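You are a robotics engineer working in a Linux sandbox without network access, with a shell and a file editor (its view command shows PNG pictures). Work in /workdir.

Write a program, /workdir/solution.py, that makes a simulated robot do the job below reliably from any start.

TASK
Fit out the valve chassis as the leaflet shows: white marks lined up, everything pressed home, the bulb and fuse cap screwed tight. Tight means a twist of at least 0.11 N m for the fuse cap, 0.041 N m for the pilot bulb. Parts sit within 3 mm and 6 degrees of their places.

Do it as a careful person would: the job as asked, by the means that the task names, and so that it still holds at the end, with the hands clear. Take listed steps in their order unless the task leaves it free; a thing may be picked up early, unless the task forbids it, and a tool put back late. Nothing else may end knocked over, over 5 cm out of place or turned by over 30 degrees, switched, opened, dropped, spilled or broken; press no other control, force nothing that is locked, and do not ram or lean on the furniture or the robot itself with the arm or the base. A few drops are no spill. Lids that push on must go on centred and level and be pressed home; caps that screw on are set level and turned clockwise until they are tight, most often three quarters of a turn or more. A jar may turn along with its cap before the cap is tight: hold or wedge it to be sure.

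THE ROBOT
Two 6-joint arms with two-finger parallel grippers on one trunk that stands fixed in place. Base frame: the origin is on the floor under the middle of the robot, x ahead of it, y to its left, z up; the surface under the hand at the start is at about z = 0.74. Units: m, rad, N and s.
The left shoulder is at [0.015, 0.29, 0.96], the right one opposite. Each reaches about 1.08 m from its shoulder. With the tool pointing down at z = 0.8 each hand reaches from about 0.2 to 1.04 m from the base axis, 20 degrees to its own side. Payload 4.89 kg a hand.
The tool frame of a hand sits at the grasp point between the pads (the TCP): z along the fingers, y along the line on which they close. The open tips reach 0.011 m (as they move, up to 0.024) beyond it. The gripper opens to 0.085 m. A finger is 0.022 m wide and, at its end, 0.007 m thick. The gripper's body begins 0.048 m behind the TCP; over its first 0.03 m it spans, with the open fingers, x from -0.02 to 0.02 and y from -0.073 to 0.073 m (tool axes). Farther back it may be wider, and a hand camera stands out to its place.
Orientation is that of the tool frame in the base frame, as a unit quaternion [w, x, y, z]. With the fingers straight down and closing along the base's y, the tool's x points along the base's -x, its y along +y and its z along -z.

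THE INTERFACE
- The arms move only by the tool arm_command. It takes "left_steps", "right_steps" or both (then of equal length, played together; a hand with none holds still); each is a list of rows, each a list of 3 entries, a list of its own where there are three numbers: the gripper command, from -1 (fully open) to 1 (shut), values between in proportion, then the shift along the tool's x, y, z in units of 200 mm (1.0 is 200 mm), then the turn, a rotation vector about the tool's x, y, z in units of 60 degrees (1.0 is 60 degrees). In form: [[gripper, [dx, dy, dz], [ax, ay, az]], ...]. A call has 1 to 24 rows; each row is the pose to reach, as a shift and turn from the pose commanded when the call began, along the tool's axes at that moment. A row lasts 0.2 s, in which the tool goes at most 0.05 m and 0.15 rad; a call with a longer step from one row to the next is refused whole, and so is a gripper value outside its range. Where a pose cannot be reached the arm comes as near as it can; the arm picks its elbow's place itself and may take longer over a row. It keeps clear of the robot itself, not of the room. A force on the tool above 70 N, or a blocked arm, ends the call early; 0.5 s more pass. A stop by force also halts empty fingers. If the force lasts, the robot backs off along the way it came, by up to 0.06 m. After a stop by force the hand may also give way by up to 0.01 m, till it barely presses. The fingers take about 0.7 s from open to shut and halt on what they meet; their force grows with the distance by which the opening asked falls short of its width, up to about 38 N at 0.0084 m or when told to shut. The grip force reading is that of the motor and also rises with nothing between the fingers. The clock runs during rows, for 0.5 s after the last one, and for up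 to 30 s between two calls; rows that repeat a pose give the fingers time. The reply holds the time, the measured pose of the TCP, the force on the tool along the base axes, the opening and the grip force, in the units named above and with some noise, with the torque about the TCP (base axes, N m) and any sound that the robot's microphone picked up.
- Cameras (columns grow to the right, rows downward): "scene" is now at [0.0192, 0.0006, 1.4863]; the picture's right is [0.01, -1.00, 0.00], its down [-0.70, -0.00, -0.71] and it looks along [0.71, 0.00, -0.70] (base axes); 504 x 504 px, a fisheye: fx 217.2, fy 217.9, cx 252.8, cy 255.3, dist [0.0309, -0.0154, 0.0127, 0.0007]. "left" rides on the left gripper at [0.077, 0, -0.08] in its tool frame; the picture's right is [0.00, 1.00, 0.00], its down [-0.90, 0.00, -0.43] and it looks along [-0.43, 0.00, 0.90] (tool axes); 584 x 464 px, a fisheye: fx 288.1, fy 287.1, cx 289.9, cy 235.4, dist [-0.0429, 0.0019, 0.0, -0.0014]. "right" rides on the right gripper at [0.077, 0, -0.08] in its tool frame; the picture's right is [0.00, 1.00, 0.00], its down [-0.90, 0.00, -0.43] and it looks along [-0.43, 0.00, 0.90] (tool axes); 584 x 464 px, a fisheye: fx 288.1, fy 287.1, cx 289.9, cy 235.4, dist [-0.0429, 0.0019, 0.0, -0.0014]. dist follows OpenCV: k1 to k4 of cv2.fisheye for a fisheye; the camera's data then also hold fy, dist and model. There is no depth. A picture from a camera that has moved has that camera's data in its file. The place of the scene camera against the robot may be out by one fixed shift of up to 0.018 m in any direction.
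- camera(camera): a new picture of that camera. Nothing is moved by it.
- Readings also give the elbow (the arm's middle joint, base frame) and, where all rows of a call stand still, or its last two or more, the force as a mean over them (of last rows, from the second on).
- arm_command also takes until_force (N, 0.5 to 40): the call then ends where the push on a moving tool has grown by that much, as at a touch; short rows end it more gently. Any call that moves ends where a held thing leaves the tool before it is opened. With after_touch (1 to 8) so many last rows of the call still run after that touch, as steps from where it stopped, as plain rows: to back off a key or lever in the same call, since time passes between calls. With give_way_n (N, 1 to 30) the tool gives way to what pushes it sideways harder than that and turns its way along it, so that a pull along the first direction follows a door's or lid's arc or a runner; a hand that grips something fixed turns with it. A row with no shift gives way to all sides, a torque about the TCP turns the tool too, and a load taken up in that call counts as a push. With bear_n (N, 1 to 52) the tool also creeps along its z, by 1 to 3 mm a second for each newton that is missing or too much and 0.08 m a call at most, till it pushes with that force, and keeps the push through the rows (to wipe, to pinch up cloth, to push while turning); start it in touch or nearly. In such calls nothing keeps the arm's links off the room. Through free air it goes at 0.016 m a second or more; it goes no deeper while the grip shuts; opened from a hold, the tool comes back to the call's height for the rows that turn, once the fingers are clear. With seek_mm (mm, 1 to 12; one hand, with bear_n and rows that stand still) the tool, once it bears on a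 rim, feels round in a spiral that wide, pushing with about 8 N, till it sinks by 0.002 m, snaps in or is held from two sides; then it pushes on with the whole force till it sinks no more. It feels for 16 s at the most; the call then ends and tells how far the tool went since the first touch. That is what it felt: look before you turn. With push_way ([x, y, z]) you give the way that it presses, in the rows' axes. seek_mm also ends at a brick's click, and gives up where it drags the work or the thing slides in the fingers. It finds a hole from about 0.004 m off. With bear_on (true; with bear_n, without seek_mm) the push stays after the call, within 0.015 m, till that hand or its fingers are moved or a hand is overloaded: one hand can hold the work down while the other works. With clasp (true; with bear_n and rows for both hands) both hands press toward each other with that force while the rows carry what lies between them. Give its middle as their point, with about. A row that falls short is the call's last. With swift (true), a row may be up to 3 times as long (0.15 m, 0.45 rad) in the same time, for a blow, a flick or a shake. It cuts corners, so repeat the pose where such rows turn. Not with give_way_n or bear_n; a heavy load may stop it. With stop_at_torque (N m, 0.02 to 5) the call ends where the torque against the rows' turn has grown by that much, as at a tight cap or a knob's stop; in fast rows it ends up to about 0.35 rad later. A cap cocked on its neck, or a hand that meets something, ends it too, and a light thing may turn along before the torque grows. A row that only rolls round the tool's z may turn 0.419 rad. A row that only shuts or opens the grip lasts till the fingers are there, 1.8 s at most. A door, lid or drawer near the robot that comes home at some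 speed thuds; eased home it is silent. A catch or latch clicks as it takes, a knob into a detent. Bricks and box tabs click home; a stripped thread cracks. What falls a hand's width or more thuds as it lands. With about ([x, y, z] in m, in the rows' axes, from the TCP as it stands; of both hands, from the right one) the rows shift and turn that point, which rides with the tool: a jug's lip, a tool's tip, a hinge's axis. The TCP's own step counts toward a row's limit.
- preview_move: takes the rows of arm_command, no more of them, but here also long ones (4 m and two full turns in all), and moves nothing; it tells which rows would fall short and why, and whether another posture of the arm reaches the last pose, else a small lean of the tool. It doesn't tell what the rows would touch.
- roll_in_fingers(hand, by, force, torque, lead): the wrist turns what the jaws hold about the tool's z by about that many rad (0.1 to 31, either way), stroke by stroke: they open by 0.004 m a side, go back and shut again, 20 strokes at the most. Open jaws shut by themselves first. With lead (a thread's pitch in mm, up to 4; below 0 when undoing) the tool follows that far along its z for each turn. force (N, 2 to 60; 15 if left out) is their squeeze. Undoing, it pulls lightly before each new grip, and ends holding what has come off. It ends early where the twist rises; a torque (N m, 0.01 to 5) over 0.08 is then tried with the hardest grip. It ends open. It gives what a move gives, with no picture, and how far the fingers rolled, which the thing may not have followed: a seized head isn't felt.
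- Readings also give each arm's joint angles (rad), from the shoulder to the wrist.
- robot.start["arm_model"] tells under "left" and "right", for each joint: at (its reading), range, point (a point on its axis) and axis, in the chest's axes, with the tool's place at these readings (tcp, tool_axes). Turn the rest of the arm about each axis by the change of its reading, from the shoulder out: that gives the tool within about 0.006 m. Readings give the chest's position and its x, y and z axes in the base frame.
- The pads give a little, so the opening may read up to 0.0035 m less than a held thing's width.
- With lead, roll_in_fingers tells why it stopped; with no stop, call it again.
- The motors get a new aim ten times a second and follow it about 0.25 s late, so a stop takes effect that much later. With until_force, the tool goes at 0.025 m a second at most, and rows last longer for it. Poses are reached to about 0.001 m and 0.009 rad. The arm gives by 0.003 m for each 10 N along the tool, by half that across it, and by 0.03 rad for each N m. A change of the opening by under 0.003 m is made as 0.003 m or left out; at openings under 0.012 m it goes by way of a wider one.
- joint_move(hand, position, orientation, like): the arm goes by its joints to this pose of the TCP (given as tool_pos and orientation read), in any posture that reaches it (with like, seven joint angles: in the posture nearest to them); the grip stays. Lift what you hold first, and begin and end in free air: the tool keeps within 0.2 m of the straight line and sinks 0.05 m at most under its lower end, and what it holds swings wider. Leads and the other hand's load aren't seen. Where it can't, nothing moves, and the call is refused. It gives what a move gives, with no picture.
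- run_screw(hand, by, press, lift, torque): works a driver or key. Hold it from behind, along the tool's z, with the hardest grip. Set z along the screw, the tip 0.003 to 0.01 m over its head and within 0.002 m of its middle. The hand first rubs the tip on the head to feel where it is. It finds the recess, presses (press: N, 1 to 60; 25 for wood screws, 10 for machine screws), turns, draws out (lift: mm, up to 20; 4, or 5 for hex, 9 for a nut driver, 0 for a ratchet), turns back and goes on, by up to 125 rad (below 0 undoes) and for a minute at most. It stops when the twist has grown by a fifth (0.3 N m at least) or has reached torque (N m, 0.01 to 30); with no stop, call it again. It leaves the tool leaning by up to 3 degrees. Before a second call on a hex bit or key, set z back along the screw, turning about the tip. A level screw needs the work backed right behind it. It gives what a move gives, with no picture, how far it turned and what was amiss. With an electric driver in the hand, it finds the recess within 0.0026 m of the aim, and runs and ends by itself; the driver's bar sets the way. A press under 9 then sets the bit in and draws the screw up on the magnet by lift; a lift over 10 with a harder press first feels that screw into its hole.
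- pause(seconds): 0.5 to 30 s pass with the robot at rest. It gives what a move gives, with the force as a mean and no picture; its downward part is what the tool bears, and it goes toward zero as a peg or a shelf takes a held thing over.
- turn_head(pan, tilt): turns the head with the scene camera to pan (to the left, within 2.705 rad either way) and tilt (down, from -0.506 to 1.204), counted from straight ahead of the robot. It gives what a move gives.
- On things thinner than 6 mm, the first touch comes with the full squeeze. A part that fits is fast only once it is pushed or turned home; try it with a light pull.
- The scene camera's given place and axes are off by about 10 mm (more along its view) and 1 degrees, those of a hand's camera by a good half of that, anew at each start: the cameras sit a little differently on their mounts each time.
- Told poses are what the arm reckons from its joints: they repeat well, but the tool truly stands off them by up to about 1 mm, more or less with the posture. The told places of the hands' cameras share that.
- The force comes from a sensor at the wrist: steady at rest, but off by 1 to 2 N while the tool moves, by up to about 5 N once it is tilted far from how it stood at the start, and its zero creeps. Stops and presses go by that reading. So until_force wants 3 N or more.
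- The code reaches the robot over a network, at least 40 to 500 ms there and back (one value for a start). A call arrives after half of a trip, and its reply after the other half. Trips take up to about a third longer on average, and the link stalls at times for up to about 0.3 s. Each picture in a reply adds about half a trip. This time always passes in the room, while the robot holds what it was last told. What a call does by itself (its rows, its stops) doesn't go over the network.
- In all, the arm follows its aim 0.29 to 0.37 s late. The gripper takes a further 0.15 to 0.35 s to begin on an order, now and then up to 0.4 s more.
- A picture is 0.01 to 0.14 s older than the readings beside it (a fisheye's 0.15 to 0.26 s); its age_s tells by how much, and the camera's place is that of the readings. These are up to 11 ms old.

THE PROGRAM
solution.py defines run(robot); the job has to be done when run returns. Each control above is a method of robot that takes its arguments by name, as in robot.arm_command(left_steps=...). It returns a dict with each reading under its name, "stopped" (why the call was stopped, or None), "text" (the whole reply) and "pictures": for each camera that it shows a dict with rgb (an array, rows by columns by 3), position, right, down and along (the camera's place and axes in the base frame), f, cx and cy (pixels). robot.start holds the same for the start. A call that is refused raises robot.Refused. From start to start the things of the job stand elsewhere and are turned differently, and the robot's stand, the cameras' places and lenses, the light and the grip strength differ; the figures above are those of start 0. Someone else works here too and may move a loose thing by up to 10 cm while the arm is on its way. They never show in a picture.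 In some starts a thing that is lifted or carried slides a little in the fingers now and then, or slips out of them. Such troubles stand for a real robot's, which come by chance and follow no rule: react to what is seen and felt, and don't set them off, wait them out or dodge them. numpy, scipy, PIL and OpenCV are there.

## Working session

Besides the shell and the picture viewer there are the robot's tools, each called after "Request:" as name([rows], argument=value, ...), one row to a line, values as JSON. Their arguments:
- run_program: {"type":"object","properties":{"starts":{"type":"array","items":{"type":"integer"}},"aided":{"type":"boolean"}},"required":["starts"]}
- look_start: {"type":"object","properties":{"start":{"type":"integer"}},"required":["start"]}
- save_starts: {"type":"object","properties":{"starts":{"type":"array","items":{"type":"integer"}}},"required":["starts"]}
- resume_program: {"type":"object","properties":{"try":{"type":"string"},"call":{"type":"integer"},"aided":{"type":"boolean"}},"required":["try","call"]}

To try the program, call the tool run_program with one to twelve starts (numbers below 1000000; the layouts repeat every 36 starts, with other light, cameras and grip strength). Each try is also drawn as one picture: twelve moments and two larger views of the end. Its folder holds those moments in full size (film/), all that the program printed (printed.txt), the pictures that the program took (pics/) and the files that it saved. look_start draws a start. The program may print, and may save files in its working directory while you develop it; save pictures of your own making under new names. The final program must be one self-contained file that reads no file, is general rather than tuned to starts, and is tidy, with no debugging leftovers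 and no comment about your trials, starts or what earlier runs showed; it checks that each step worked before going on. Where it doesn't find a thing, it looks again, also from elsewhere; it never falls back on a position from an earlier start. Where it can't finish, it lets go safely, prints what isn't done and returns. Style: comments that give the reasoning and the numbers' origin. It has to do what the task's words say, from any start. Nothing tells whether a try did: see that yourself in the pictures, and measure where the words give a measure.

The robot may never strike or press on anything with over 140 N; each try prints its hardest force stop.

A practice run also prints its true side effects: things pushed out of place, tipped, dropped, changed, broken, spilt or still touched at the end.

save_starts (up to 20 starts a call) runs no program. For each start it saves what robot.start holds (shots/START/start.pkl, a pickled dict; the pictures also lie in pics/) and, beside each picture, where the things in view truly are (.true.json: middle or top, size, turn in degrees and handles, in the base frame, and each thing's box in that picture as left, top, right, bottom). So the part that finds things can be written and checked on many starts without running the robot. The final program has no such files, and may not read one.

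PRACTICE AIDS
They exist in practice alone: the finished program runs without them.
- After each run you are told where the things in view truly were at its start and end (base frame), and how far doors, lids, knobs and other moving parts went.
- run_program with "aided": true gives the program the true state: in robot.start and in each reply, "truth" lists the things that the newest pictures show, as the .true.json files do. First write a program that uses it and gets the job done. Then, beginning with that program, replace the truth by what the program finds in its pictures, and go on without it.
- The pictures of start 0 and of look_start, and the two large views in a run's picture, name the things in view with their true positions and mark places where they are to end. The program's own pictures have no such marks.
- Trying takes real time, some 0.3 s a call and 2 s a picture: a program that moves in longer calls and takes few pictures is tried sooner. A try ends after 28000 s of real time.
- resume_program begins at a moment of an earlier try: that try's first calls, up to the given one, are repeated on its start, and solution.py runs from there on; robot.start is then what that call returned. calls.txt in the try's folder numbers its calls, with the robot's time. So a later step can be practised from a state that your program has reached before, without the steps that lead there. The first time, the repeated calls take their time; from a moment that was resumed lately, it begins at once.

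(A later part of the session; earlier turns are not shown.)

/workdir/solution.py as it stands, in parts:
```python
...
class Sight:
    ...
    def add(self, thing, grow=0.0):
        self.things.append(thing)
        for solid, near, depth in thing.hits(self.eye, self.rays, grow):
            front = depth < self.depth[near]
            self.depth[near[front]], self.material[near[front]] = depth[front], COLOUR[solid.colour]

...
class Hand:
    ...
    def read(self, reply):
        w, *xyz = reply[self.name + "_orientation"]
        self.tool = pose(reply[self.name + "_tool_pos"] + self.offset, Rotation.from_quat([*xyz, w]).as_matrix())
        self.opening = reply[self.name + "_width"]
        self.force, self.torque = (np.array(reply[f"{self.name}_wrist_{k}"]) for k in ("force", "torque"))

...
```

```bash
cd /workdir; cat src/40_views.py src/45_colours.py src/55_in_hand.py
```

```text
# ---------------------------------------------------------------- pictures

class View:
    """A hand camera's picture, with where that hand stood and what of the robot may be in it."""

    def __init__(self, picture, hand, tool, mount, body, holder=None):
        self.rgb = np.asarray(picture["rgb"])
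        self.focal = np.array([picture["f"], picture["fy"]], np.float32)
        self.centre = np.array([picture["cx"], picture["cy"]], np.float32)
        self.dist = [float(k) for k in picture["dist"]]
        self.hand, self.tool, self.camera, self.body = hand, tool, tool @ mount, body
        self.holder = holder  # the other hand's tool pose

    def stretch(self, angle):
        k, a2 = self.dist, angle * angle
        return 1 + a2 * (k[0] + a2 * (k[1] + a2 * (k[2] + a2 * k[3])))

    def pixels(self, p):
        """Fisheye projection of points in the camera's frame."""
        r = np.sqrt(p[..., 0] ** 2 + p[..., 1] ** 2) + 1e-9
        angle = np.minimum(np.arctan2(r, p[..., 2]), 1.4)
        return p[..., :2] * (angle * self.stretch(angle) / r)[..., None] * self.focal + self.centre

    def inside(self, uv):
        """The picture ends at its frame and at the lens's image circle."""
        height, width = self.rgb.shape[:2]
        u, v = uv[..., 0], uv[..., 1]
        return ((u > 1) & (u < width - 2) & (v > 1) & (v < height - 2)
                & ((u - self.centre[0]) ** 2 + (v - self.centre[1]) ** 2 < (width / 2 - 8) ** 2))

    def sample(self, uv):
        return cv2.remap(self.rgb.astype(np.float32), uv.astype(np.float32), None, cv2.INTER_LINEAR)


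def unhidden(eye, points, solid_things, body):
    """Which points the eye sees. Things are shrunk a little, as the points lie on them; the robot is grown."""
    distance = norm(points - eye)
    rays, seen = (points - eye) / distance[:, None], np.ones(len(points), bool)
    for things, grow in ((solid_things, -0.25 * MM), (body, 1.5 * MM)):
        for thing in things:
            for _, near, depth in thing.hits(eye, rays, grow):
                seen[near[depth < distance[near]]] = False
    return seen


def find_edges(view, uv, normals, reach, slide):
    """For outline points: how far along its normal the picture's edge lies (px), and how clear it is.

    With slide, the outline as a whole may first move by that many pixels to where it fits best."""
    steps = np.arange(-(reach + 1.5 * slide) - 1, reach + 1.5 * slide + 1.01, 0.5)
    tangents = normals[:, ::-1] * [-1, 1]
    across = uv[:, None] + steps[:, None] * normals[:, None]
    profile = sum(view.sample(across + k * tangents[:, None]) for k in (-1, 0, 1)) / 3
    slope = norm(ndimage.gaussian_filter1d(profile, 1.6, axis=1, order=1))
    clear = slope / (slope + 0.03 * profile.mean(2) + 2.0)
    expected = np.zeros(len(uv))
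    if slide:
        shifts = np.stack(grid(*[np.arange(-slide, slide + 1.0)] * 2), 1)
        index = np.rint((shifts @ normals.T - steps[0]) * 2).astype(int)
        soft = ndimage.gaussian_filter1d(clear ** 2, reach / 2, axis=1)
        expected = normals @ shifts[soft[np.arange(len(uv)), index].sum(1).argmax()]
    peak = np.zeros(slope.shape, bool)
    peak[:, 1:-1] = (slope[:, 1:-1] >= slope[:, :-2]) & (slope[:, 1:-1] > slope[:, 2:])
    merit = peak * clear * np.maximum(1 - ((steps - expected[:, None]) / (reach + 0.5)) ** 2, 0)
    best, rows = np.clip(merit.argmax(1), 1, len(steps) - 2), np.arange(len(uv))
    before, at, after = (slope[rows, best + k] for k in (-1, 0, 1))
    offset = steps[best] + 0.25 * (before - after) / np.minimum(before - 2 * at + after, -1e-6)
    found = merit[rows, best] > 0
    return np.where(found, offset, 0), np.where(found, clear[rows, best], 0)


# Glass shows only a faint outline, a ring of pins has no smooth one, and not each face of a coil has its label.
EDGE_TRUST = {"glass": 0.25, "mirror": 0.5, "pins": 0, "label": 0}


class EdgeFit(NamedTuple):
    x: np.ndarray
    support: np.ndarray  # for each view: the share of the outline that lies on an edge


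def fit_edges(views, shape, locate, spread, slide, reaches=(4, 3, 2, 1.5), step=3 * MM, others=()):
    """Least squares on edges: the numbers x that lay the shape's outline on the pictures' edges.

    locate(x, view) gives the poses of the camera and of the shape; x = 0 is the first guess and
    spread its uncertainty. Edges are searched anew, and nearer by, in each round."""
    def seen(x, view, points):
        camera, T = locate(x, view)
        return view.pixels(place(inv(camera) @ T, points))

    def misfit(x):
        return np.concatenate([np.sum((seen(x, v, points) - goal) * normals, 1)
                               for v, points, goal, normals, *_ in matches])

    x, spread = np.zeros(len(spread)), np.asarray(spread)
    for reach in reaches:
        matches = []
        for view in views:
            camera, T = locate(x, view)
            eye = (inv(T) @ camera)[:3, 3]
            lines = [s.outline(eye, step) for s in shape.solids]
            trust = np.repeat([EDGE_TRUST.get(s.colour, 1) for s in shape.solids], [len(line[0]) for line in lines])
            points, tangents = map(np.vstack, zip(*lines))
            keep = (trust > 0) & view.inside(seen(x, view, points)) & unhidden(
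                camera[:3, 3], place(T, points), [Thing("", shape, T), *others], view.body)
            points, tangents = points[keep], tangents[keep]
            if len(points) < 8:
                continue
            uv = seen(x, view, points)
            normals = unit(seen(x, view, points + 0.1 * MM * tangents) - uv)[:, ::-1] * [-1, 1]
            offset, clear = find_edges(view, uv, normals, reach, slide)
            matches.append((view, points, uv + offset[:, None] * normals, normals, clear ** 2, trust[keep]))
        if not matches:
            return EdgeFit(x, np.zeros(1))
        clear, trust = np.concatenate([m[4:] for m in matches], 1)
        for scale in (reach + slide, reach / 2, reach / 4, reach / 4):
            r = misfit(x)
            J = np.stack([(misfit(x + 1e-5 * e) - r) / 1e-5 for e in np.eye(len(x))], 1)
            weight = trust * clear / (1 + (r / scale) ** 2)
            x = x - np.linalg.solve(J.T * weight @ J + np.diag(spread ** -2.0), J.T * weight @ r + x / spread ** 2)
        slide = 0
    good = np.split((np.abs(misfit(x)) < 0.8) & (clear > 0.1), np.cumsum([len(m[1]) for m in matches])[:-1])
    return EdgeFit(x, np.array([np.average(g, weights=m[5]) for g, m in zip(good, matches)]))


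# ---------------------------------------------------------------- finding things by their colours
# Each material as the cameras see it once the picture is scaled to give the bench its usual
# colour: a shaded and a lit sample, and the scatter about the line between them (in log units).

BENCH_COLOUR = np.array([70.0, 90.0, 115.0])
COLOURS = {
    "room": ((70, 78, 78), (190, 195, 190), 0.12),
    "robot": ((10, 10, 10), (90, 90, 90), 0.15),
    "bench": ((54, 70, 90), (89, 112, 141), 0.035),
    "wood": ((140, 114, 77), (209, 173, 121), 0.035),
    "hole": ((18, 10, 3), (83, 65, 39), 0.092),
    "deck": ((115, 121, 115), (246, 250, 249), 0.035),
    "side": ((20, 28, 36), (73, 81, 84), 0.059),
    "socket": ((37, 28, 23), (94, 84, 81), 0.054),
    "paper": ((60, 60, 56), (270, 262, 250), 0.06),
    "black": ((8, 9, 10), (57, 61, 63), 0.075),
    "dark": ((2, 3, 3), (57, 66, 74), 0.094),
    "red": ((71, 15, 12), (155, 73, 66), 0.166),
    "maroon": ((18, -1, -1), (77, 17, 16), 0.244),
    "yellow": ((96, 73, 30), (232, 185, 93), 0.140),
    "blue": ((10, 27, 81), (64, 92, 174), 0.138),
    "copper": ((40, 17, 7), (255, 147, 64), 0.244),
    "label": ((110, 50, 20), (255, 250, 240), 0.25),
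    "glass": ((17, 21, 23), (87, 89, 93), 0.111),
    "mirror": ((15, 19, 24), (112, 120, 126), 0.128),
    "pins": ((38, 39, 39), (164, 167, 170), 0.101),
    "silver": ((80, 87, 89), (253, 255, 258), 0.046),
    "steel": ((77, 63, 44), (223, 214, 202), 0.051),
    "brass": ((131, 101, 31), (300, 273, 133), 0.122),
    "opal": ((120, 123, 113), (272, 271, 255), 0.038),
    "ivory": ((89, 87, 72), (332, 321, 281), 0.047),
    "lacquer": ((109, 11, 8), (207, 74, 71), 0.181),
    "brown": ((14, 8, 6), (135, 107, 74), 0.191),
}
COLOUR = {name: i for i, name in enumerate(COLOURS)}
LEVELS = 56
# The most that a pixel can tell against a material: little, if it shows what is behind or around it.
DOUBT = np.array([{"glass": -0.5, "mirror": -0.3, "pins": -1.0}.get(name, -2.5) for name in COLOURS], np.float32)


def log_colour(rgb):
    return np.log(np.asarray(rgb, float) + 10)


@lru_cache(maxsize=None)
def colour_tables():
    """Log likelihood of each colour code for each material, as a thing's own and as its background.

    The tails are heavy (Student's t), for highlights and print. A background may also be
    covered by any other thing, so that a neighbour's pixels favour no one."""
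    low, high = log_colour([0, 300])
    codes = np.stack(grid(*[np.linspace(low, high, LEVELS)] * 3), 1)
    own = []
    for shaded, lit, scatter in COLOURS.values():
        shaded, lit = log_colour(shaded), log_colour(lit)
        cov = np.outer(lit - shaded, lit - shaded) / 7 + np.eye(3) * scatter ** 2
        d = codes - (shaded + lit) / 2
        own.append(-0.5 * np.log(np.linalg.det(cov)) - 4 * np.log1p(np.sum(d @ np.linalg.inv(cov) * d, 1) / 5))
    own = np.array(own, np.float32)
    return own, np.log(0.85 * np.exp(own) + 0.15 * np.exp(own).mean(0))


@lru_cache(maxsize=4)
def ray_grid(size, focal, centre, dist):
    """The ray of each block of 2 x 2 pixels, in the camera's frame."""
    v, u = grid(np.arange(0.5, size[0], 2), np.arange(0.5, size[1], 2))
    d = (np.stack([u, v], 1) - centre) / focal
    angles = np.linspace(0, 1.4, 200)
    angle = np.interp(norm(d), angles * np.polyval([*dist[::-1], 1], angles ** 2), angles)
    return np.c_[unit(d) * np.sin(angle)[:, None], np.cos(angle)].astype(np.float32)


class Sight:
    """A view set against the things known so far: for each pixel, what should lie there and how far off."""

    def __init__(self, view, things, with_room=False):
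        self.view, self.eye, self.things = view, view.camera[:3, 3], []
        self.height, self.width = view.rgb.shape[:2]
        self.rays = ray_grid(view.rgb.shape[:2], tuple(view.focal), tuple(view.centre),
                             tuple(view.dist)) @ view.camera[:3, :3].T.astype(np.float32)
        v, u = grid(np.arange(0, self.height, 2), np.arange(0, self.width, 2))
        self.depth = np.where(view.inside(np.stack([u, v], 1)), 9.0, 0.0).astype(np.float32)
        self.material = np.full(len(self.depth), COLOUR["room"], np.uint8)
        for thing in view.body:
            self.add(thing, 2.5 * MM)
        for thing in things:
            self.add(thing, (-5 if thing.name == "bench" else 0.5) * MM)
        if not with_room:
            self.depth[self.material == COLOUR["room"]] = 0
        # Exposure and colour cast differ from picture to picture; the blue bench tells both.
        rgb = view.rgb[::2, ::2].reshape(-1, 3).astype(float)
        open_bench = (self.material == COLOUR["bench"]) & (self.depth > 0) & (self.depth < 0.7)
        blue = rgb[open_bench & (rgb[:, 2] > 1.25 * rgb[:, 0] + 5) & (rgb[:, 2] < 2.4 * rgb[:, 0])]
        gain = BENCH_COLOUR / np.median(blue, 0) if len(blue) > 300 else np.ones(3)
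        low, high = log_colour([0, 300])
        smooth = cv2.GaussianBlur(view.rgb.astype(np.float32), (0, 0), 0.6)
        steps = np.rint((log_colour(smooth * gain) - low) / (high - low) * (LEVELS - 1)).clip(0, LEVELS - 1)
        self.code = (steps @ [LEVELS ** 2, LEVELS, 1]).astype(np.int32).ravel()

    def add(self, thing, grow=0.0):
        self.things.append(thing)
        for solid, near, depth in thing.hits(self.eye, self.rays, grow):
            front = depth < self.depth[near]
            self.depth[near[front]], self.material[near[front]] = depth[front], COLOUR[solid.colour]

    def evidence(self, p, colours):
        """For points in the camera's frame: whether they show, and the log odds of those materials there."""
        uv = self.view.pixels(p) + 0.5
        u = uv[..., 0].astype(np.int32).clip(0, self.width - 1)
        v = uv[..., 1].astype(np.int32).clip(0, self.height - 1)
        block, code = (v >> 1) * (self.width // 2) + (u >> 1), self.code[v * self.width + u]
        own, background = colour_tables()
        shows = np.sqrt(np.einsum("...i,...i", p, p)) < self.depth[block] + 3 * MM
        return shows, (own[colours, code] - background[self.material[block], code]).clip(-2.5, 2.0)

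    def weigh(self, shape, T, samples):
        """The solid angle that each sample of the shape's skin fills at the poses T, and its evidence."""
        points, normals, colours = (a[:samples] for a in shape.skin[:3])
        seen_from = (inv(self.view.camera) @ T).astype(np.float32)
        p = place(seen_from, points)
        facing = -np.einsum("...i,...i", p, normals @ np.swapaxes(seen_from[..., :3, :3], -1, -2))
        shows, odds = self.evidence(p, colours)
        area = shape.skin[3] / len(points)
        return np.maximum(facing, 0) * shows * area / np.einsum("...i,...i", p, p) ** 1.5, np.maximum(odds, DOUBT[colours])

    def faces(self, point):
        return bool(self.view.inside(self.view.pixels(place(inv(self.view.camera), point[None])))[0])


def merit(sights, shape, T, samples):
    """Sum of the evidence over all pixels that the shape would cover."""
    return sum(np.sum(np.prod(s.weigh(shape, T, samples), 0), -1) for s in sights)


def likeness(sights, shape, T):
    """Mean evidence over the shape (up to 2; over 1 for the right thing), and the pixels that it rests on."""
    weights, odds = np.concatenate([s.weigh(shape, T, 1500) for s in sights], -1)
    return float(weights @ odds / max(weights.sum(), 1e-9)), float(weights.sum() * sights[0].view.focal[0] ** 2)


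def halo(sights, shape, T):
    """Mean evidence just outside the shape's outline: high where it is only a piece of something larger."""
    points, normals, colours = (a[:1500] for a in shape.skin[:3])
    total, count = 0.0, 1e-9
    for sight in sights:
        seen_from = inv(sight.view.camera) @ T
        p = place(seen_from, points + 4 * MM * normals)
        grazing = np.abs(np.sum(unit(p) * (normals @ seen_from[:3, :3].T), 1)) < 0.3
        shows, odds = sight.evidence(p, colours)
        weight = grazing * shows / np.sum(p * p, 1)
        total, count = total + weight @ odds, count + weight.sum()
    return total / count


def climb(value, x, spread, rounds, batch=48):
    """Cross-entropy search for a maximum near x: sample, keep the best, narrow."""
    x, spread = np.array(x, float), np.array(spread, float)
    for _ in range(rounds):
        xs = x + spread * RANDOM.standard_normal((batch, len(x)))
        xs[0] = x
        best = xs[np.argsort(value(xs))[-batch // 6:]]
        x, spread = best.mean(0), 0.5 * spread + 0.5 * best.std(0)
    return x


# ---------------------------------------------------------------- a part in a hand

@lru_cache(maxsize=None)
def opaque(name):
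    """The part without what takes its colour from what lies behind or around it."""
    return Shape(*[s for s in SHAPES[name].solids if s.colour not in EDGE_TRUST])


def grip_in(views, things, name, grip):
    """The part's pose in the holding tool's frame, and the share of its edges that the views bear out.

    The holder rolls between the views and the camera stays. So the pictures also tell how far the
    two arms' reckonings disagree, and that error drops out."""
    station = pose(Z * np.clip(inv(grip)[2, 3], 0, length_of(name)))

    def changed(grip, x):
        pivot = grip @ station
        return pose(x[..., :3] + pivot[:3, 3], turn(x[..., 3:6]) @ pivot[:3, :3]) @ inv(station)

    def by_edges(start):
        fit = fit_edges(views, SHAPES[name], lambda x, v: (pose(x[6:]) @ v.camera, v.holder @ changed(start, x)),
                        [2 * MM, 0.3 * MM, 2 * MM, 0.005, 0.04, 0.005] + [0.4 * MM] * 3, 3, (4, 3, 2, 1.5), 1.2 * MM)
        return changed(start, fit.x), fit.support.mean()

    sights = [Sight(v, things, with_room=True) for v in views]

    def value(x):
        return sum(merit([s], opaque(name), s.view.holder @ changed(grip, x), 500) for s in sights)

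    # Between flat pads a part can slide along them and swing about the line on which they close:
    # mostly a little, but far once it has slid to their edge.
    little, far = np.array([[2.5, 0.2, 2.5, 0, 60, 0], [10, 0.2, 10, 0, 500, 0]]) / 1000
    fits = [by_edges(grip)] + [by_edges(changed(grip, climb(value, np.zeros(6), little, 7))) for _ in range(2)]
    if max(support for _, support in fits) < 0.5:
        fits += [by_edges(changed(grip, climb(value, np.zeros(6), far, 12, 72))) for _ in range(3)]
    return max(fits, key=lambda fit: fit[1])


def as_seen(view, name, grip):
    """The held part's pose in the room, shifted to where this one view shows its outline."""
    T = view.holder @ grip
    fit = fit_edges([view], SHAPES[name], lambda x, v: (v.camera, pose(x) @ T), [0.5 * MM] * 3, 2, (3, 2, 1.5), 1.2 * MM)
    return pose(fit.x) @ T


def hole_contrast(view, name, grip, height):
    """How much darker the middle of the part's end at that height is than the ring round it (log)."""
    T, (middle, inner, outer) = as_seen(view, name, grip), KINDS[name].hole

    def brightness(radii):
        points = level(ROLLS)[:, None] * radii[:, None] * MM + Z * height
        return view.sample(view.pixels(place(inv(view.camera) @ T, points))).max(-1) + 6

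    ring = brightness(np.linspace(inner, outer, 6)).max(1)
    return np.log(np.median(ring) / np.median(brightness(np.linspace(0, middle, 6)).max(1)))


def mark_scores(views, name, grip):
    """For each degree round the part's base: how much whiter than the base it is over the base's whole height."""
    band = SHAPES[name].solids[2]
    heights = band.T[2, 3] + (band.half[2] - 1.2 * MM) * np.linspace(-1, 1, 7)
    out = level((np.arange(360) - 90) * DEG)
    points = (out * band.radii[0])[None] + np.outer(heights, Z)[:, None]
    total, count = np.zeros((2, 360))
    for view in views:
        T = as_seen(view, name, grip)
        eye, room = view.camera[:3, 3], place(T, points.reshape(-1, 3))
        uv = view.pixels(place(inv(view.camera), room))
        seen = (view.inside(uv) & unhidden(eye, room, [Thing(name, SHAPES[name], T)], view.body)).reshape(7, 360)
        facing = np.sum(unit((inv(T) @ view.camera)[:3, 3] - points[3]) * out, 1)
        usable = (seen.sum(0) >= 4) & (facing > 0.25)
        if usable.sum() < 25:
            continue
        # White is high in the weakest colour. Print leaves the base's ends bare, the mark doesn't.
        white = np.log(view.sample(uv.reshape(7, 360, 2)).min(-1) + 25)
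        white = np.where(seen, white, np.inf).min(0)[usable]
        total[usable] += (white - np.median(white)) * facing[usable] ** 4
        count[usable] += facing[usable] ** 4
    return np.where(count > 0, total / np.maximum(count, 1e-9), np.nan)


def mark_in(views, name, grip):
    """The angle about the part's axis from its frame's -y to its white mark; None if that doesn't show."""
    scores = mark_scores(views, name, grip)
    # The stripe is about 12 degrees wide, with bare base on both sides.
    inner = np.mean([np.roll(scores, k) for k in range(-3, 4)], 0)
    sides = np.maximum(*[np.mean([np.roll(scores, s * k) for k in range(11, 15)], 0) for s in (-1, 1)])
    stripe = np.nan_to_num(inner - sides, nan=-1.0)
    peak = stripe.argmax()
    if stripe[peak] < 0.35:
        return None
    around = np.arange(peak - 11, peak + 12)
    weights = np.clip(np.nan_to_num(scores[around % 360]) - sides[peak] - 0.3 * stripe[peak], 0, 0.4 * stripe[peak])
    angle = np.average(around, weights=weights)
    # A coil's mark is in the middle of one of its four faces.
    return (90 * round(angle / 90) if name == "coil" else angle) * DEG
```

```bash
cd /workdir; cat src/50_finding.py src/70_grasps.py
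```

```text
class Ground:
    """A map of the bench in 2 mm cells: the height of what a part can rest on."""
    CORNER, CELL, SIZE = np.array([0.25, -0.85]), 2 * MM, (480, 850)

    def __init__(self, things):
        self.height = np.full(self.SIZE, BENCH_TOP, np.float32)
        self.known = np.zeros(self.SIZE, np.uint8)
        solids = [(thing.T @ solid.T, solid) for thing in things for solid in thing.shape.solids
                  if thing.name in ("bench", "rack", "board", "chassis")]
        for T, solid in sorted(solids, key=lambda s: s[0][2, 3] + s[1].half[2]):
            # A little smaller than it is, so that a part beside it isn't taken to rest on it.
            rim = level(np.arange(12) * 30 * DEG) + Z if solid.radii else CORNERS[[1, 5, 7, 3]]
            rim = place(T, rim * np.maximum(solid.half - [2 * MM, 2 * MM, 0], 0))
            outline = np.rint((rim[:, :2] - self.CORNER) / self.CELL).astype(np.int32)[:, ::-1]
            cv2.fillConvexPoly(self.height, outline, float(rim[0, 2]))
            cv2.fillConvexPoly(self.known, outline, 1)

    def under(self, points):
        cell = np.rint((points[..., :2] - self.CORNER) / self.CELL).astype(int)
        return self.height[cell[..., 0].clip(0, self.SIZE[0] - 1), cell[..., 1].clip(0, self.SIZE[1] - 1)]

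    def chart(self, sights, colours, lift, every, near=None):
        """Mean evidence for any of some materials at a height over each few cells, and the places of those cells."""
        rows, columns = np.mgrid[:self.SIZE[0]:every, :self.SIZE[1]:every]
        points = np.dstack([np.dstack([rows, columns]) * self.CELL + self.CORNER, self.height[rows, columns] + lift])
        wanted = self.known[rows, columns] > 0
        if near is not None:
            wanted &= norm(points[..., :2] - near[0][:2]) < near[1]
        total, count = np.zeros((2, wanted.sum()))
        for sight in sights:
            p = place(inv(sight.view.camera), points[wanted]).astype(np.float32)
            shows, odds = sight.evidence(p, np.array([[COLOUR[name]] for name in colours.split()]))
            weight = shows * np.minimum(0.3 / norm(p), 1) ** 2
            total, count = total + weight * odds.max(0), count + weight
        chart = np.full(rows.shape, -1.0)
        chart[wanted] = (total - 0.2) / (count + 0.2)
        return chart, points


class Clue(NamedTuple):
    """How to start looking for a thing: a patch of these colours, this far along it and of this radius (mm)."""
    colours: str
    along: float
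    radius: float


# In the order of search: large and plainly coloured things first, so that their pixels are
# accounted for before smaller things of like colour are looked for.
CLUES = {
    "capacitor": Clue("blue", 55, 16), "coil": Clue("copper", 49, 16), "rectifier": Clue("red", 22, 16),
    "small valve": Clue("yellow", 22, 14), "can": Clue("silver", 40, 19), "output valve": Clue("black", 22, 16),
    "tuning knob": Clue("ivory brass", 9, 16), "hood": Clue("lacquer maroon", 17, 10),
    "small knob": Clue("brown brass", 9, 12), "bulb": Clue("opal", 17, 6), "fuse cap": Clue("black", 10, 10),
    "fuse": Clue("steel", 22, 3),
}
FURNITURE = {"chassis": Clue("deck", 40, 90), "rack": Clue("wood", 20, 90), "board": Clue("wood", 16, 90),
             "leaflet": Clue("paper", 0, 60)}


def peaks(chart, points, width, count):
    smooth = ndimage.gaussian_filter(chart, width / 2)
    top = (smooth == ndimage.maximum_filter(smooth, int(2 * width) + 3)) & (smooth > -0.6)
    return points[top][np.argsort(-smooth[top])[:count]]


def find_bench(views):
    """The bench top: the smallest rectangle round the large blue patches."""
    sights = [Sight(v, [ENDLESS_BENCH]) for v in views]
    for sight in sights:
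        sight.material[sight.material == COLOUR["bench"]] = COLOUR["room"]
    chart, points = Ground([ENDLESS_BENCH]).chart(sights, "bench", 0.0, 3)
    patches, _ = ndimage.label(ndimage.binary_opening(ndimage.gaussian_filter(chart, 1) > -0.5, iterations=2))
    if not patches.any():
        return None
    sizes = np.bincount(patches[patches > 0])
    bench = points[sizes[patches] > 0.1 * sizes.max()]
    centre, size, angle = cv2.minAreaRect(bench[:, :2].astype(np.float32))
    x, y = np.array(size) / 2 / MM
    return Thing("bench", Shape(box("bench", (-x, x), (-y, y), (-30, 0))),
                 pose([*centre, BENCH_TOP], turn(Z * angle * DEG)))


ENDLESS_BENCH = Thing("bench", Shape(box("bench", (-500, 2000), (-2000, 2000), (-300, 0))), pose(Z * BENCH_TOP))


def upright(x):
    """Pose on the bench from x, y and heading."""
    return pose(np.insert(x[..., :2], 2, BENCH_TOP, -1), turn(x[..., 2:3] * Z))


def find_furniture(sights, ground, name):
    """The best upright pose of a large thing, or None."""
    shape, clue = SHAPES[name], FURNITURE[name]

    # The leaflet is read from the robot's side; the square boards repeat each quarter turn.
    headings = np.arange(*{"leaflet": (-45, 46), "chassis": (0, 360)}.get(name, (0, 90)), 15) * DEG
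    chart, points = ground.chart(sights, clue.colours, clue.along * MM, 5)
    starts = []
    for spot in peaks(chart, points, clue.radius / 10, 4):
        wide = 0.21 if name == "leaflet" else 0.03
        xs = np.stack(grid(*(c + np.arange(-wide, wide + MM, 0.03) for c in spot[:2]), headings), 1)
        values = merit(sights, shape, upright(xs), 400)
        starts += [xs[i] for i in np.argsort(-values)[:2]]
        starts.append(starts[-2] + [0, 0, np.pi * (name == "chassis")])
    found = [climb(lambda x: merit(sights, shape, upright(x), 500), x, [0.02, 0.02, 0.12], 5) for x in starts]
    if not found:
        return None
    x = found[np.argmax(merit(sights, shape, upright(np.array(found)), 2000))]
    # The sockets repeat each 62 mm along the chassis, so a pose that is one socket off fits rather well too.
    steps = (0, -0.062, 0.062) if name == "chassis" else (0,)
    found = upright(np.array([climb(lambda x: merit(sights, shape, upright(x), 2000), x + step * level(x[2]),
                                    [0.006, 0.006, 0.04], 6) for step in steps]))
    T = found[np.argmax(merit(sights, shape, found, 3000))]
    return Thing(name, shape, T) if likeness(sights, shape, T)[0] > 0.2 else None


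UPRIGHT = np.cos(13 * DEG)  # nothing comes to rest at a smaller lean than this


def swung(name, T, x):
    """The part at T, shifted by x[:3] and turned about its clue by a heading, a pitch and a roll."""
    pivot = pose(Z * CLUES[name].along * MM)
    T = T @ pivot
    across = unit(np.cross(Z, T[..., :3, 2] + 1e-9 * X))
    R = turn(x[..., 3:4] * Z) @ turn(x[..., 4:5] * across) @ T[..., :3, :3] @ turn(x[..., 5:6] * Z)
    return pose(T[..., :3, 3] + x[..., :3], R) @ inv(pivot)


def headroom(name, ground, T):
    """How far the part could be let down before it meets the ground."""
    points = place(T, SHAPES[name].hull)
    return (points[..., 2] - ground.under(points)).min(-1)


def rested(name, ground, T):
    return pose(np.multiply.outer(-headroom(name, ground, T), Z)) @ T


def lies_plainly(name, ground, T):
    """Whether the part stands on an end, or lies flat on the ground, rather than leaning on something."""
    return abs(T[2, 2]) > UPRIGHT or abs(T[2, 2]) < 0.12 and abs(headroom(name, ground, T)) < 3 * MM


def slopes(name, T):
    """Whether a plainly lying part may have a slope: a plug has, for its base and its body differ in width."""
    return KINDS[name].pins > 0 and abs(T[2, 2]) < 0.9


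def settled(name, ground, T):
    """A part that lies plainly, made exactly level or upright and let down: the pictures tell that less well."""
    if not slopes(name, T):
        slope = np.arcsin(np.clip(T[2, 2], -1, 1))
        T = swung(name, T, np.eye(6)[4] * (slope - np.round(T[2, 2]) * np.pi / 2))
    # What stands lower than the ground may stand in a hole.
    return rested(name, ground, T) if 0 < headroom(name, ground, T) < 4 * MM or abs(T[2, 2]) < 0.9 else T


def fitness(sights, ground, name, T, samples, plainly):
    """The merit of each pose, less what speaks against a part's coming to rest so."""
    shape = SHAPES[name]
    worth = merit(sights, shape, T, samples)
    if plainly:
        # Things come to lie with their weight low: each 0.4 mm of height costs a hundredth of the merit.
        doubt = (T[:, 2, 3] + 0.45 * length_of(name) * T[:, 2, 2]) / 0.04 * (np.abs(T[:, 2, 2]) < 0.99).all()
    else:
        points = place(T, shape.skin[0][:100])
        doubt = 4 * np.mean(points[..., 2] < ground.under(points) - MM, 1)
    return worth - np.abs(worth).max() * doubt


def adjusted(sights, ground, name, T, scale, samples, plainly):
    """The pose near T whose colours fit the sights best; if plainly, one that lies low on the ground."""
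    T = settled(name, ground, T) if plainly else T
    tilted, reach = abs(T[2, 2]) < 0.99, (CLUES[name].radius / 4 + 1) * MM
    spread = scale * np.array([reach, reach, reach * (not plainly), 0.2, 0.15, 0.15 * (name == "coil")])
    spread[3:5] *= [tilted or name == "coil", slopes(name, T) or not plainly]

    def poses(x):
        return rested(name, ground, swung(name, T, x)) if plainly and tilted else swung(name, T, x)

    return poses(climb(lambda x: fitness(sights, ground, name, poses(x), samples, plainly), np.zeros(6), spread,
                       5 if plainly else 7, 36))


class Find(NamedTuple):
    """A part's pose, with what speaks for it."""
    T: np.ndarray
    like: float  # see likeness
    pixels: float
    around: float  # see halo
    support: float  # the share of its outline that lies on edges
    chance: float  # how likely a part is to come to rest so

    @property
    def worth(self):
        return self.like - 0.7 * max(self.around + 0.5, 0)

    def rank(self, name):
        radius = CLUES[name].radius
        if self.worth < 0.5 or self.pixels < 8 * radius:
            return 0.0
        return ((self.like - 0.4 * self.around) * min(self.pixels, 400 * radius) ** 0.25
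                * (0.3 + self.support) * self.chance
                * (0.7 if name == "fuse cap" and self.T[2, 2] < -0.9 else 1.0))


def weighed(sights, name, T, support=0.0, chance=1.0):
    return Find(T, *likeness(sights, SHAPES[name], T), halo(sights, SHAPES[name], T), support, chance)


def sharpened(sights, ground, name, T):
    """The pose near T that fits the part's edges; T itself where they are unclear."""
    plainly, pivot = lies_plainly(name, ground, T), pose(Z * length_of(name) / 2)
    T = settled(name, ground, T) if plainly else T

    def changed(x):
        return pose(x[:3] + (T @ pivot)[:3, 3], turn(x[3:]) @ T[:3, :3]) @ inv(pivot)

    tilt = 0.1 if not plainly else 0.02 if slopes(name, T) else 1e-3
    near = [t for t in sights[0].things if t.name not in ("bench", "hand", "link") and t.gap(T[:3, 3], 0.15) < 0.15]
    fit = fit_edges([s.view for s in sights], SHAPES[name], lambda x, view: (view.camera, changed(x)),
                    [1.5 * MM, 1.5 * MM, (0.2 if plainly else 1.5) * MM, tilt, tilt, 0.05], 1, (4, 2.5, 1.5), 2 * MM, near)
    support = fit.support.mean()
    T = changed(fit.x) if support > 0.4 else T
    # What leans needs a prop above its lowest point, though that may be a part that isn't found yet.
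    points = place(T, SHAPES[name].hull)
    propped = any(t.gap(points[points[:, 2] > points[:, 2].min() + 0.01], 0.01).min(initial=1) < 3 * MM for t in near)
    return weighed(sights, name, T, support, 1.0 if plainly else 0.85 if propped else 0.65)


def slid_to_edges(sights, ground, name, find):
    """A shadow passes for a plug's black base, so a lying plug's edges are also tried farther along its axis."""
    if not slopes(name, find.T) or find.support > 0.6:
        return find
    shifts = np.array([-15, -10, -5, 5, 10, 15]) * MM
    return best_of(name, [find] + [sharpened(sights, ground, name, find.T @ pose(Z * s)) for s in shifts]) or find


def best_at(sights, ground, name, spot):
    """The likeliest pose of a part whose clue is at the spot, or None."""
    shape, clue, finds = SHAPES[name], CLUES[name], []

    def attitudes(pitches, lifts=(0,)):
        pitch, heading, lift, along = grid(pitches, np.arange(0, 360, 22.5), lifts, [1, 0.6, 1.4])
        return (pose(spot + np.outer(lift, Z)) @ spin(Z, heading * DEG) @ spin(Y, pitch * DEG)
                @ pose(-np.outer(along * clue.along * MM, Z)))

    plain = rested(name, ground, attitudes([90, 0, 180]))
    if KINDS[name].pins and ground.under(spot) > BENCH_TOP + 0.01:
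        # It may also stand with its pins in one of the rack's holes.
        plain = np.vstack([plain, pose(-Z * KINDS[name].pins * MM) @ rested(name, ground, attitudes([0]))])
    for tries, plainly in ((plain, True), (attitudes([30, 50, 70, 110, 130], (0, 0.01)), False)):
        values, along = fitness(sights, ground, name, tries, 150, plainly), tries[:, :3, 2]
        for _ in range(3):
            best = values.argmax()
            values[along @ along[best] > 0.6] = -np.inf
            T = adjusted(sights, ground, name, tries[best], 1, 200, plainly)
            if likeness(sights, shape, T)[0] < 0.3:
                break
            finds.append(sharpened(sights, ground, name, adjusted(sights, ground, name, T, 0.4, 600, plainly)))
        if plainly and best_of(name, finds):
            finds.append(slid_to_edges(sights, ground, name, best_of(name, finds)))
    return best_of(name, [find for find in finds if has_room(name, find.T, sights[0].things)])


def best_of(name, finds):
    return max((find for find in finds if find and find.rank(name) > 0), key=lambda find: find.rank(name), default=None)


def fuse_in_well(sights, ground):
    """The fuse is thin and dull, so it is first looked for in its board's well, at each quarter turn of the board."""
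    finds = []
    for board in (thing for thing in sights[0].things if thing.name == "board"):
        for T in board.T @ spin(Z, np.arange(4) * 90 * DEG) @ pose(FUSE_WELL):
            near = nearest(sights, T[:3, 3])
            if near:
                finds.append(sharpened(near, ground, "fuse", adjusted(near, ground, "fuse", T, 0.7, 600, True)))
    return best_of("fuse", finds)


def nearest(sights, spot):
    return sorted((s for s in sights if s.faces(spot)), key=lambda s: norm(s.eye - spot))[:4]


def has_room(name, T, things):
    """Two things can't be in one place. Pins and the board are left out, as holes and wells aren't in the shapes."""
    skin = SHAPES[name].skin[0][:200]
    points = place(T, skin[skin[:, 2] > KINDS[name].pins * MM])
    return not any(np.mean(t.gap(points, 0.0) < -3 * MM) > 0.05 for t in things if t.name != "board")


def find_parts(sights, ground, name, count, near=None):
    """Up to count parts of this kind. Each is entered in the sights, so that nothing is found twice."""
    size = CLUES[name].radius * MM
    every, found, best = 1 if size < 8 * MM else 2, [], {}
    while len(found) < count:
        find = fuse_in_well(sights, ground) if name == "fuse" else None
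        if find is None:
            chart, points = ground.chart(sights, CLUES[name].colours, size, every, near)
            for spot in peaks(chart, points, size / (every * ground.CELL), 2 * (count - len(found)) + 4):
                if tuple(spot) not in best and nearest(sights, spot):
                    best[tuple(spot)] = best_at(nearest(sights, spot), ground, name, spot)
            find = best_of(name, best.values())
        if find is None:
            break
        found.append(Thing(name, SHAPES[name], find.T))
        for sight in sights:
            sight.add(found[-1], 1.5 * MM)
        # A part just found changes what is left to explain around it.
        best = {spot: find for spot, find in best.items() if found[-1].gap(np.array(spot), 1.0) > length_of(name)}
    return found


def moved(T, x):
    """A standing thing's pose, shifted by x[:3] and turned about its own upright by x[3]."""
    return pose(x[..., :3]) @ T @ spin(Z, x[..., 3])


def fitted_upright(views, thing, things, spread=(0.003, 0.003, 1e-5, 0.03), slide=3):
    """A standing thing's pose by its edges, and the share of them that the views bear out."""
    fit = fit_edges(views, thing.shape, lambda x, view: (view.camera, moved(thing.T, x)), spread, slide,
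                    others=[t for t in things if t is not thing and t.name != "bench"])
    return moved(thing.T, fit.x), fit.support.mean()


def calibrate(views, chassis):
    """The true mount of one hand's camera, and the chassis as that arm reckons it, from rolled views.

    A camera may sit 15 mm off its told place, which is some 20 pixels here: so the first slide is long."""
    mount, T = inv(views[0].tool) @ views[0].camera, chassis.T
    for slide, reaches in ((28, (8, 6)), (8, (5, 3)), (2, (3, 2, 1.5))):
        fit = fit_edges(views, chassis.shape, lambda x, view: (view.tool @ mount @ nudge(x[4:]), moved(T, x)),
                        [0.006, 0.006, 0.0001, 0.03] + [0.006] * 3 + [0.01] * 3, slide, reaches)
        mount, T = mount @ nudge(fit.x[4:]), moved(T, fit.x)
    return mount, T, fit.support


# ---------------------------------------------------------------- grasps
# A grasp is the tool's pose in the part's frame.

PAD_HALF_WIDTH, PAD_LENGTH = 0.011, 0.0375


@lru_cache(maxsize=None)
def profile(name):
    """Places along the part, a millimetre apart, and its half width at each."""
    stations = np.arange(0.5 * MM, length_of(name), MM)
    radii = np.zeros(len(stations))
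    for solid in SHAPES[name].solids:
        z = stations - solid.T[2, 3]
        radii = np.maximum(radii, (np.abs(z) <= solid.half[2]) * (solid.radius(z) if solid.radii else solid.half[0]))
    return stations, radii


def endwise(grasps):
    """Whether the jaws close along the part's axis, not across it. That serves only to get it away from a wall."""
    return np.abs(grasps[..., 2, 1]) > 0.9


def pinch(name, grasps, tips=None):
    """For each grasp: the width between the pads, and the length of the line along which they hold.

    tips: how far the finger tips stand beyond the grasps' origins, if not as at the part's usual width."""
    stations, radii = profile(name)
    p = place(inv(grasps), np.outer(stations, Z))
    depth = (tip_reach(2 * np.median(radii)) if tips is None else tips) - p[..., 2]
    beyond = np.stack([np.abs(p[..., 0]) - PAD_HALF_WIDTH, np.maximum(-depth, depth - PAD_LENGTH)], -1)
    # A slice whose middle is beyond the pads may still meet them farther out, where it is thinner.
    out = (np.maximum(beyond - MM, 0) / (np.abs(grasps[..., None, 2, 2::-2]) + 0.01)).max(-1)
    radius = np.sqrt(np.maximum(radii ** 2 - out ** 2, 0)).max(-1)
    # The pads give by over a millimetre, so they also hold what is that much thinner. Pins are no handle.
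    holding = (beyond.max(-1) < -MM) & (radii > radius[..., None] - 1.3 * MM) & (stations > KINDS[name].pins * MM)
    return np.where(endwise(grasps), length_of(name), 2 * radius), holding.sum(-1) * MM


def askew(name, grasps):
    """How much wider the square coil is between jaws that stand askew to its faces, which are 24 mm wide."""
    return (name == "coil") * 0.024 * (np.abs(grasps[..., :2, 1]).sum(-1) - 1)


def shakiness(name, grasps):
    """What a grasp costs for holding the part over less than the wanted length."""
    held = pinch(name, grasps)[1] / (KINDS[name].hold * MM)
    return np.where(held > 0.35, 2.5 * np.maximum(1 - held, 0) ** 2, np.inf)


def lean_of(grasps):
    return angle_between(grasps[..., :3, 2], -Z)


class Grasps:
    """The usable grasps of one kind of part, all from its +x side; turning them about its axis gives the rest."""

    def __init__(self, name):
        kind, length = KINDS[name], length_of(name)
        short = length < 0.04
        # The pads may overhang a short part's end, to leave the more of it to the other hand.
        stations = np.arange(-5 * MM, length + 6 * MM, 2 * MM) if short else np.arange(2 * MM, length, 5 * MM)
        bites = np.unique(np.round(np.array([2, 4.5, 7, 10, 14, 19]).clip(0, profile(name)[1].max() / MM + 8))) * MM
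        across = [0, np.pi], [0]
        sides = grid(np.arange(30, 151, 15) * DEG, stations, bites, *across)
        # Along the axis, and nearly so, the depth alone matters: from the top, and from the foot.
        depths = np.array(kind.depths) * MM
        tops = grid(np.array([0, 10, 20, 30, 40]) * DEG, length - depths + 3 * MM, [3 * MM], *across)
        if name == "bulb":
            # Two hands can hardly share its glass. The pads' corner, 4.8 mm past its axis and 18 mm from its foot,
            # takes it from the bench at a slant with which it can go straight to its holder.
            lean, twist, aside = grid(np.array([35, 45, 55]) * DEG, *across)
            bite = (4.8 * MM - PAD_HALF_WIDTH * np.cos(lean)) / np.sin(lean)
            station = 18 * MM + bite * np.cos(lean) - PAD_HALF_WIDTH * np.sin(lean)
            tops = np.hstack([tops, [lean, station, bite, twist, aside]])
        feet = grid(np.array([180, 165]) * DEG, depths + kind.pins * MM - 3 * MM, [3 * MM], *across)
        ends = grid([np.pi / 2], [length / 2] if short else [], bites[:2], [np.pi / 2, -np.pi / 2],
                    np.arange(-9, 10, 3) * MM)
        lean, station, bite, twist, aside = np.concatenate([tops, feet, sides, ends], 1)
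        z = -np.outer(np.sin(lean), X) - np.outer(np.cos(lean), Z)
        at_tips = pose(np.outer(station, Z) + z * bite[:, None] + np.outer(aside, Y), axes(z, np.cross(Y, z)))
        at_tips = at_tips @ spin(Z, twist)
        width = pinch(name, at_tips, 0.0)[0]
        tools = at_tips @ pose(np.outer(-tip_reach(width), Z))
        # Where the hand is: the stretch of the axis that it keeps the other hand from, and whether the part fits in.
        palm, (low, high) = np.zeros(len(tools)), np.zeros((2, len(tools)))
        for w in np.unique(np.round(width / (2 * MM))):
            rows = np.round(width / (2 * MM)) == w
            points = place(tools[rows], gripper(2 * w * MM + 4 * MM).hull)
            palm[rows] = SHAPES[name].gap(points, 0.01).min(1)
            near = norm(points[..., :2]) < w * MM + 0.016
            low[rows], high[rows] = np.where(near, points[..., 2], 1).min(1), np.where(near, points[..., 2], -1).max(1)
        # Off its middle, a part's weight twists it in the jaws; a shallow bite or a thin end lets it squirt out.
        final = np.arange(len(tools)) < len(tops[0])
        shallow = np.interp(bite, [2 * MM, 4 * MM, 9 * MM], [1.6, 0.33, 0]) * (np.sin(lean) > 0.7) * ~final
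        cost = (shakiness(name, tools) + 5 * np.abs(station - length / 2) * np.sin(lean) + 50 * np.abs(aside)
                + shallow + 0.5 * (width < 1.5 * profile(name)[1].max()))
        keep = np.isfinite(cost) & (palm > 0)
        self.tools, self.width, self.cost, self.low, self.high = (a[keep] for a in (tools, width, cost, low, high))
        self.final = final[keep]  # the grasps with which it can be put in
        self.rolls = np.arange(0, 360, 90 if name == "coil" else 15) * DEG

    def all_round(self, rows=True, rolls=None):
        """These rows at every roll: the grasps, and the row of each."""
        row, roll = grid(np.flatnonzero(np.broadcast_to(rows, len(self.tools))), self.rolls if rolls is None else rolls)
        return spin(Z, roll) @ self.tools[row], row


grasps_of = lru_cache(maxsize=None)(Grasps)
```

```bash
cd /workdir; cp -r src tmp/src_032; cat dev/sub.py; awk 'length>120{print FILENAME":"FNR": "$0}' src/*.py; python3 - <<'E'
import re,ast
s=open('/workdir/solution.py').read(); t=ast.parse(s)
names=set()
for n in ast.walk(t):
    if isinstance(n,(ast.FunctionDef,ast.ClassDef)): names.add(n.name)
for n in t.body:
    if isinstance(n,ast.Assign):
        for x in ast.walk(n.targets[0]):
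            if isinstance(x,ast.Name): names.add(x.id)
print([n for n in names if len(re.findall(r'\b'+n+r'\b',s))<2])
# unused arguments / locals
for f in ast.walk(t):
    if isinstance(f,ast.FunctionDef):
        used={x.id for x in ast.walk(f) if isinstance(x,ast.Name) and isinstance(x.ctx,ast.Load)}
        st={x.id for x in ast.walk(f) if isinstance(x,ast.Name) and isinstance(x.ctx,ast.Store)}|{a.arg for a in f.args.args}
        u=st-used-{'_','self'}
        if u: print(f.name,u)
E
grep -n "self.stay\|bear_n" src/*.py
```

```text
def sub(f,a,b):
    f=f if '/' in f else [x for x in __import__('glob').glob('/workdir/src/'+f+'*.py')][0]
    s=open(f).read(); assert s.count(a)==1,(f,s.count(a),a[:80]); open(f,'w').write(s.replace(a,b))
def span(f,a,b,new):
    """replace from a up to (not including) b"""
    f=f if '/' in f else [x for x in __import__('glob').glob('/workdir/src/'+f+'*.py')][0]
    s=open(f).read(); i=s.index(a); j=s.index(b,i+1) if b else len(s); open(f,'w').write(s[:i]+new+s[j:])
src/30_things.py:19:     return [box(colour, (-x, x), (-y, y), zs)._replace(rims=(False, False)) for x, y in ((half, flat), (flat, half))] + [
src/45_colours.py:126:         return np.maximum(facing, 0) * shows * area / np.einsum("...i,...i", p, p) ** 1.5, np.maximum(odds, DOUBT[colours])
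src/50_finding.py:224:                     [1.5 * MM, 1.5 * MM, (0.2 if plainly else 1.5) * MM, tilt, tilt, 0.05], 1, (4, 2.5, 1.5), 2 * MM, near)
src/55_in_hand.py:44:     fit = fit_edges([view], SHAPES[name], lambda x, v: (v.camera, pose(x) @ T), [0.5 * MM] * 3, 2, (3, 2, 1.5), 1.2 * MM)
src/80_handling.py:230:         tools = (spin(Z, RANDOM.choice(ROLLS, count)) @ spin(Y, pitch) @ spin(Z, RANDOM.choice(grasps_of(name).rolls, count))
src/80_handling.py:330:             return np.where(jumps, np.inf, np.mean(arm.strain(tools) + 10 * np.maximum(BENCH_TOP + 0.2 - wrists, 0), -1))
src/80_handling.py:357:         side, beyond, distance, roll = grid([0, np.pi], np.array([12, 25]) * DEG, np.array([0.1, 0.12, 0.15]) + np.ptp(ends[:, 0]) / 4, ROLLS[::2])
src/80_handling.py:377:         tools = (pose(spots + 0.12 * aways, axes(-aways, Z))[row] @ spin(Z, roll) @ spin(X, -12 * DEG) @ inv(other.mount))
src/80_handling.py:478:             across = finals[other] if keyed and hand.part.marked else finals[other].min(1, keepdims=True) + 0 * table.rolls
src/90_fitting.py:59:             # The valves have facets. One that was taken by two edges may roll onto a flat: by up to 15 degrees and 1 mm.
src/90_fitting.py:90:         """The seat at a roll from which the held part can be turned clockwise, and by how much: up to a quarter turn."""
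src/90_fitting.py:110:             # The pads slip at some 25 to 35 N. The way is limited, for a part that slid far into the jaws would jam there.
['run', 'OTHER']
lay_down {'part'}
src/60_moving.py:139:                hand.aim = hand.tool if self.halt or "bear_n" in options or settled else path[count - 1]
src/60_moving.py:167:        self.stay(hand, 0)
src/80_handling.py:252:        self.stay(hand, 8)
```

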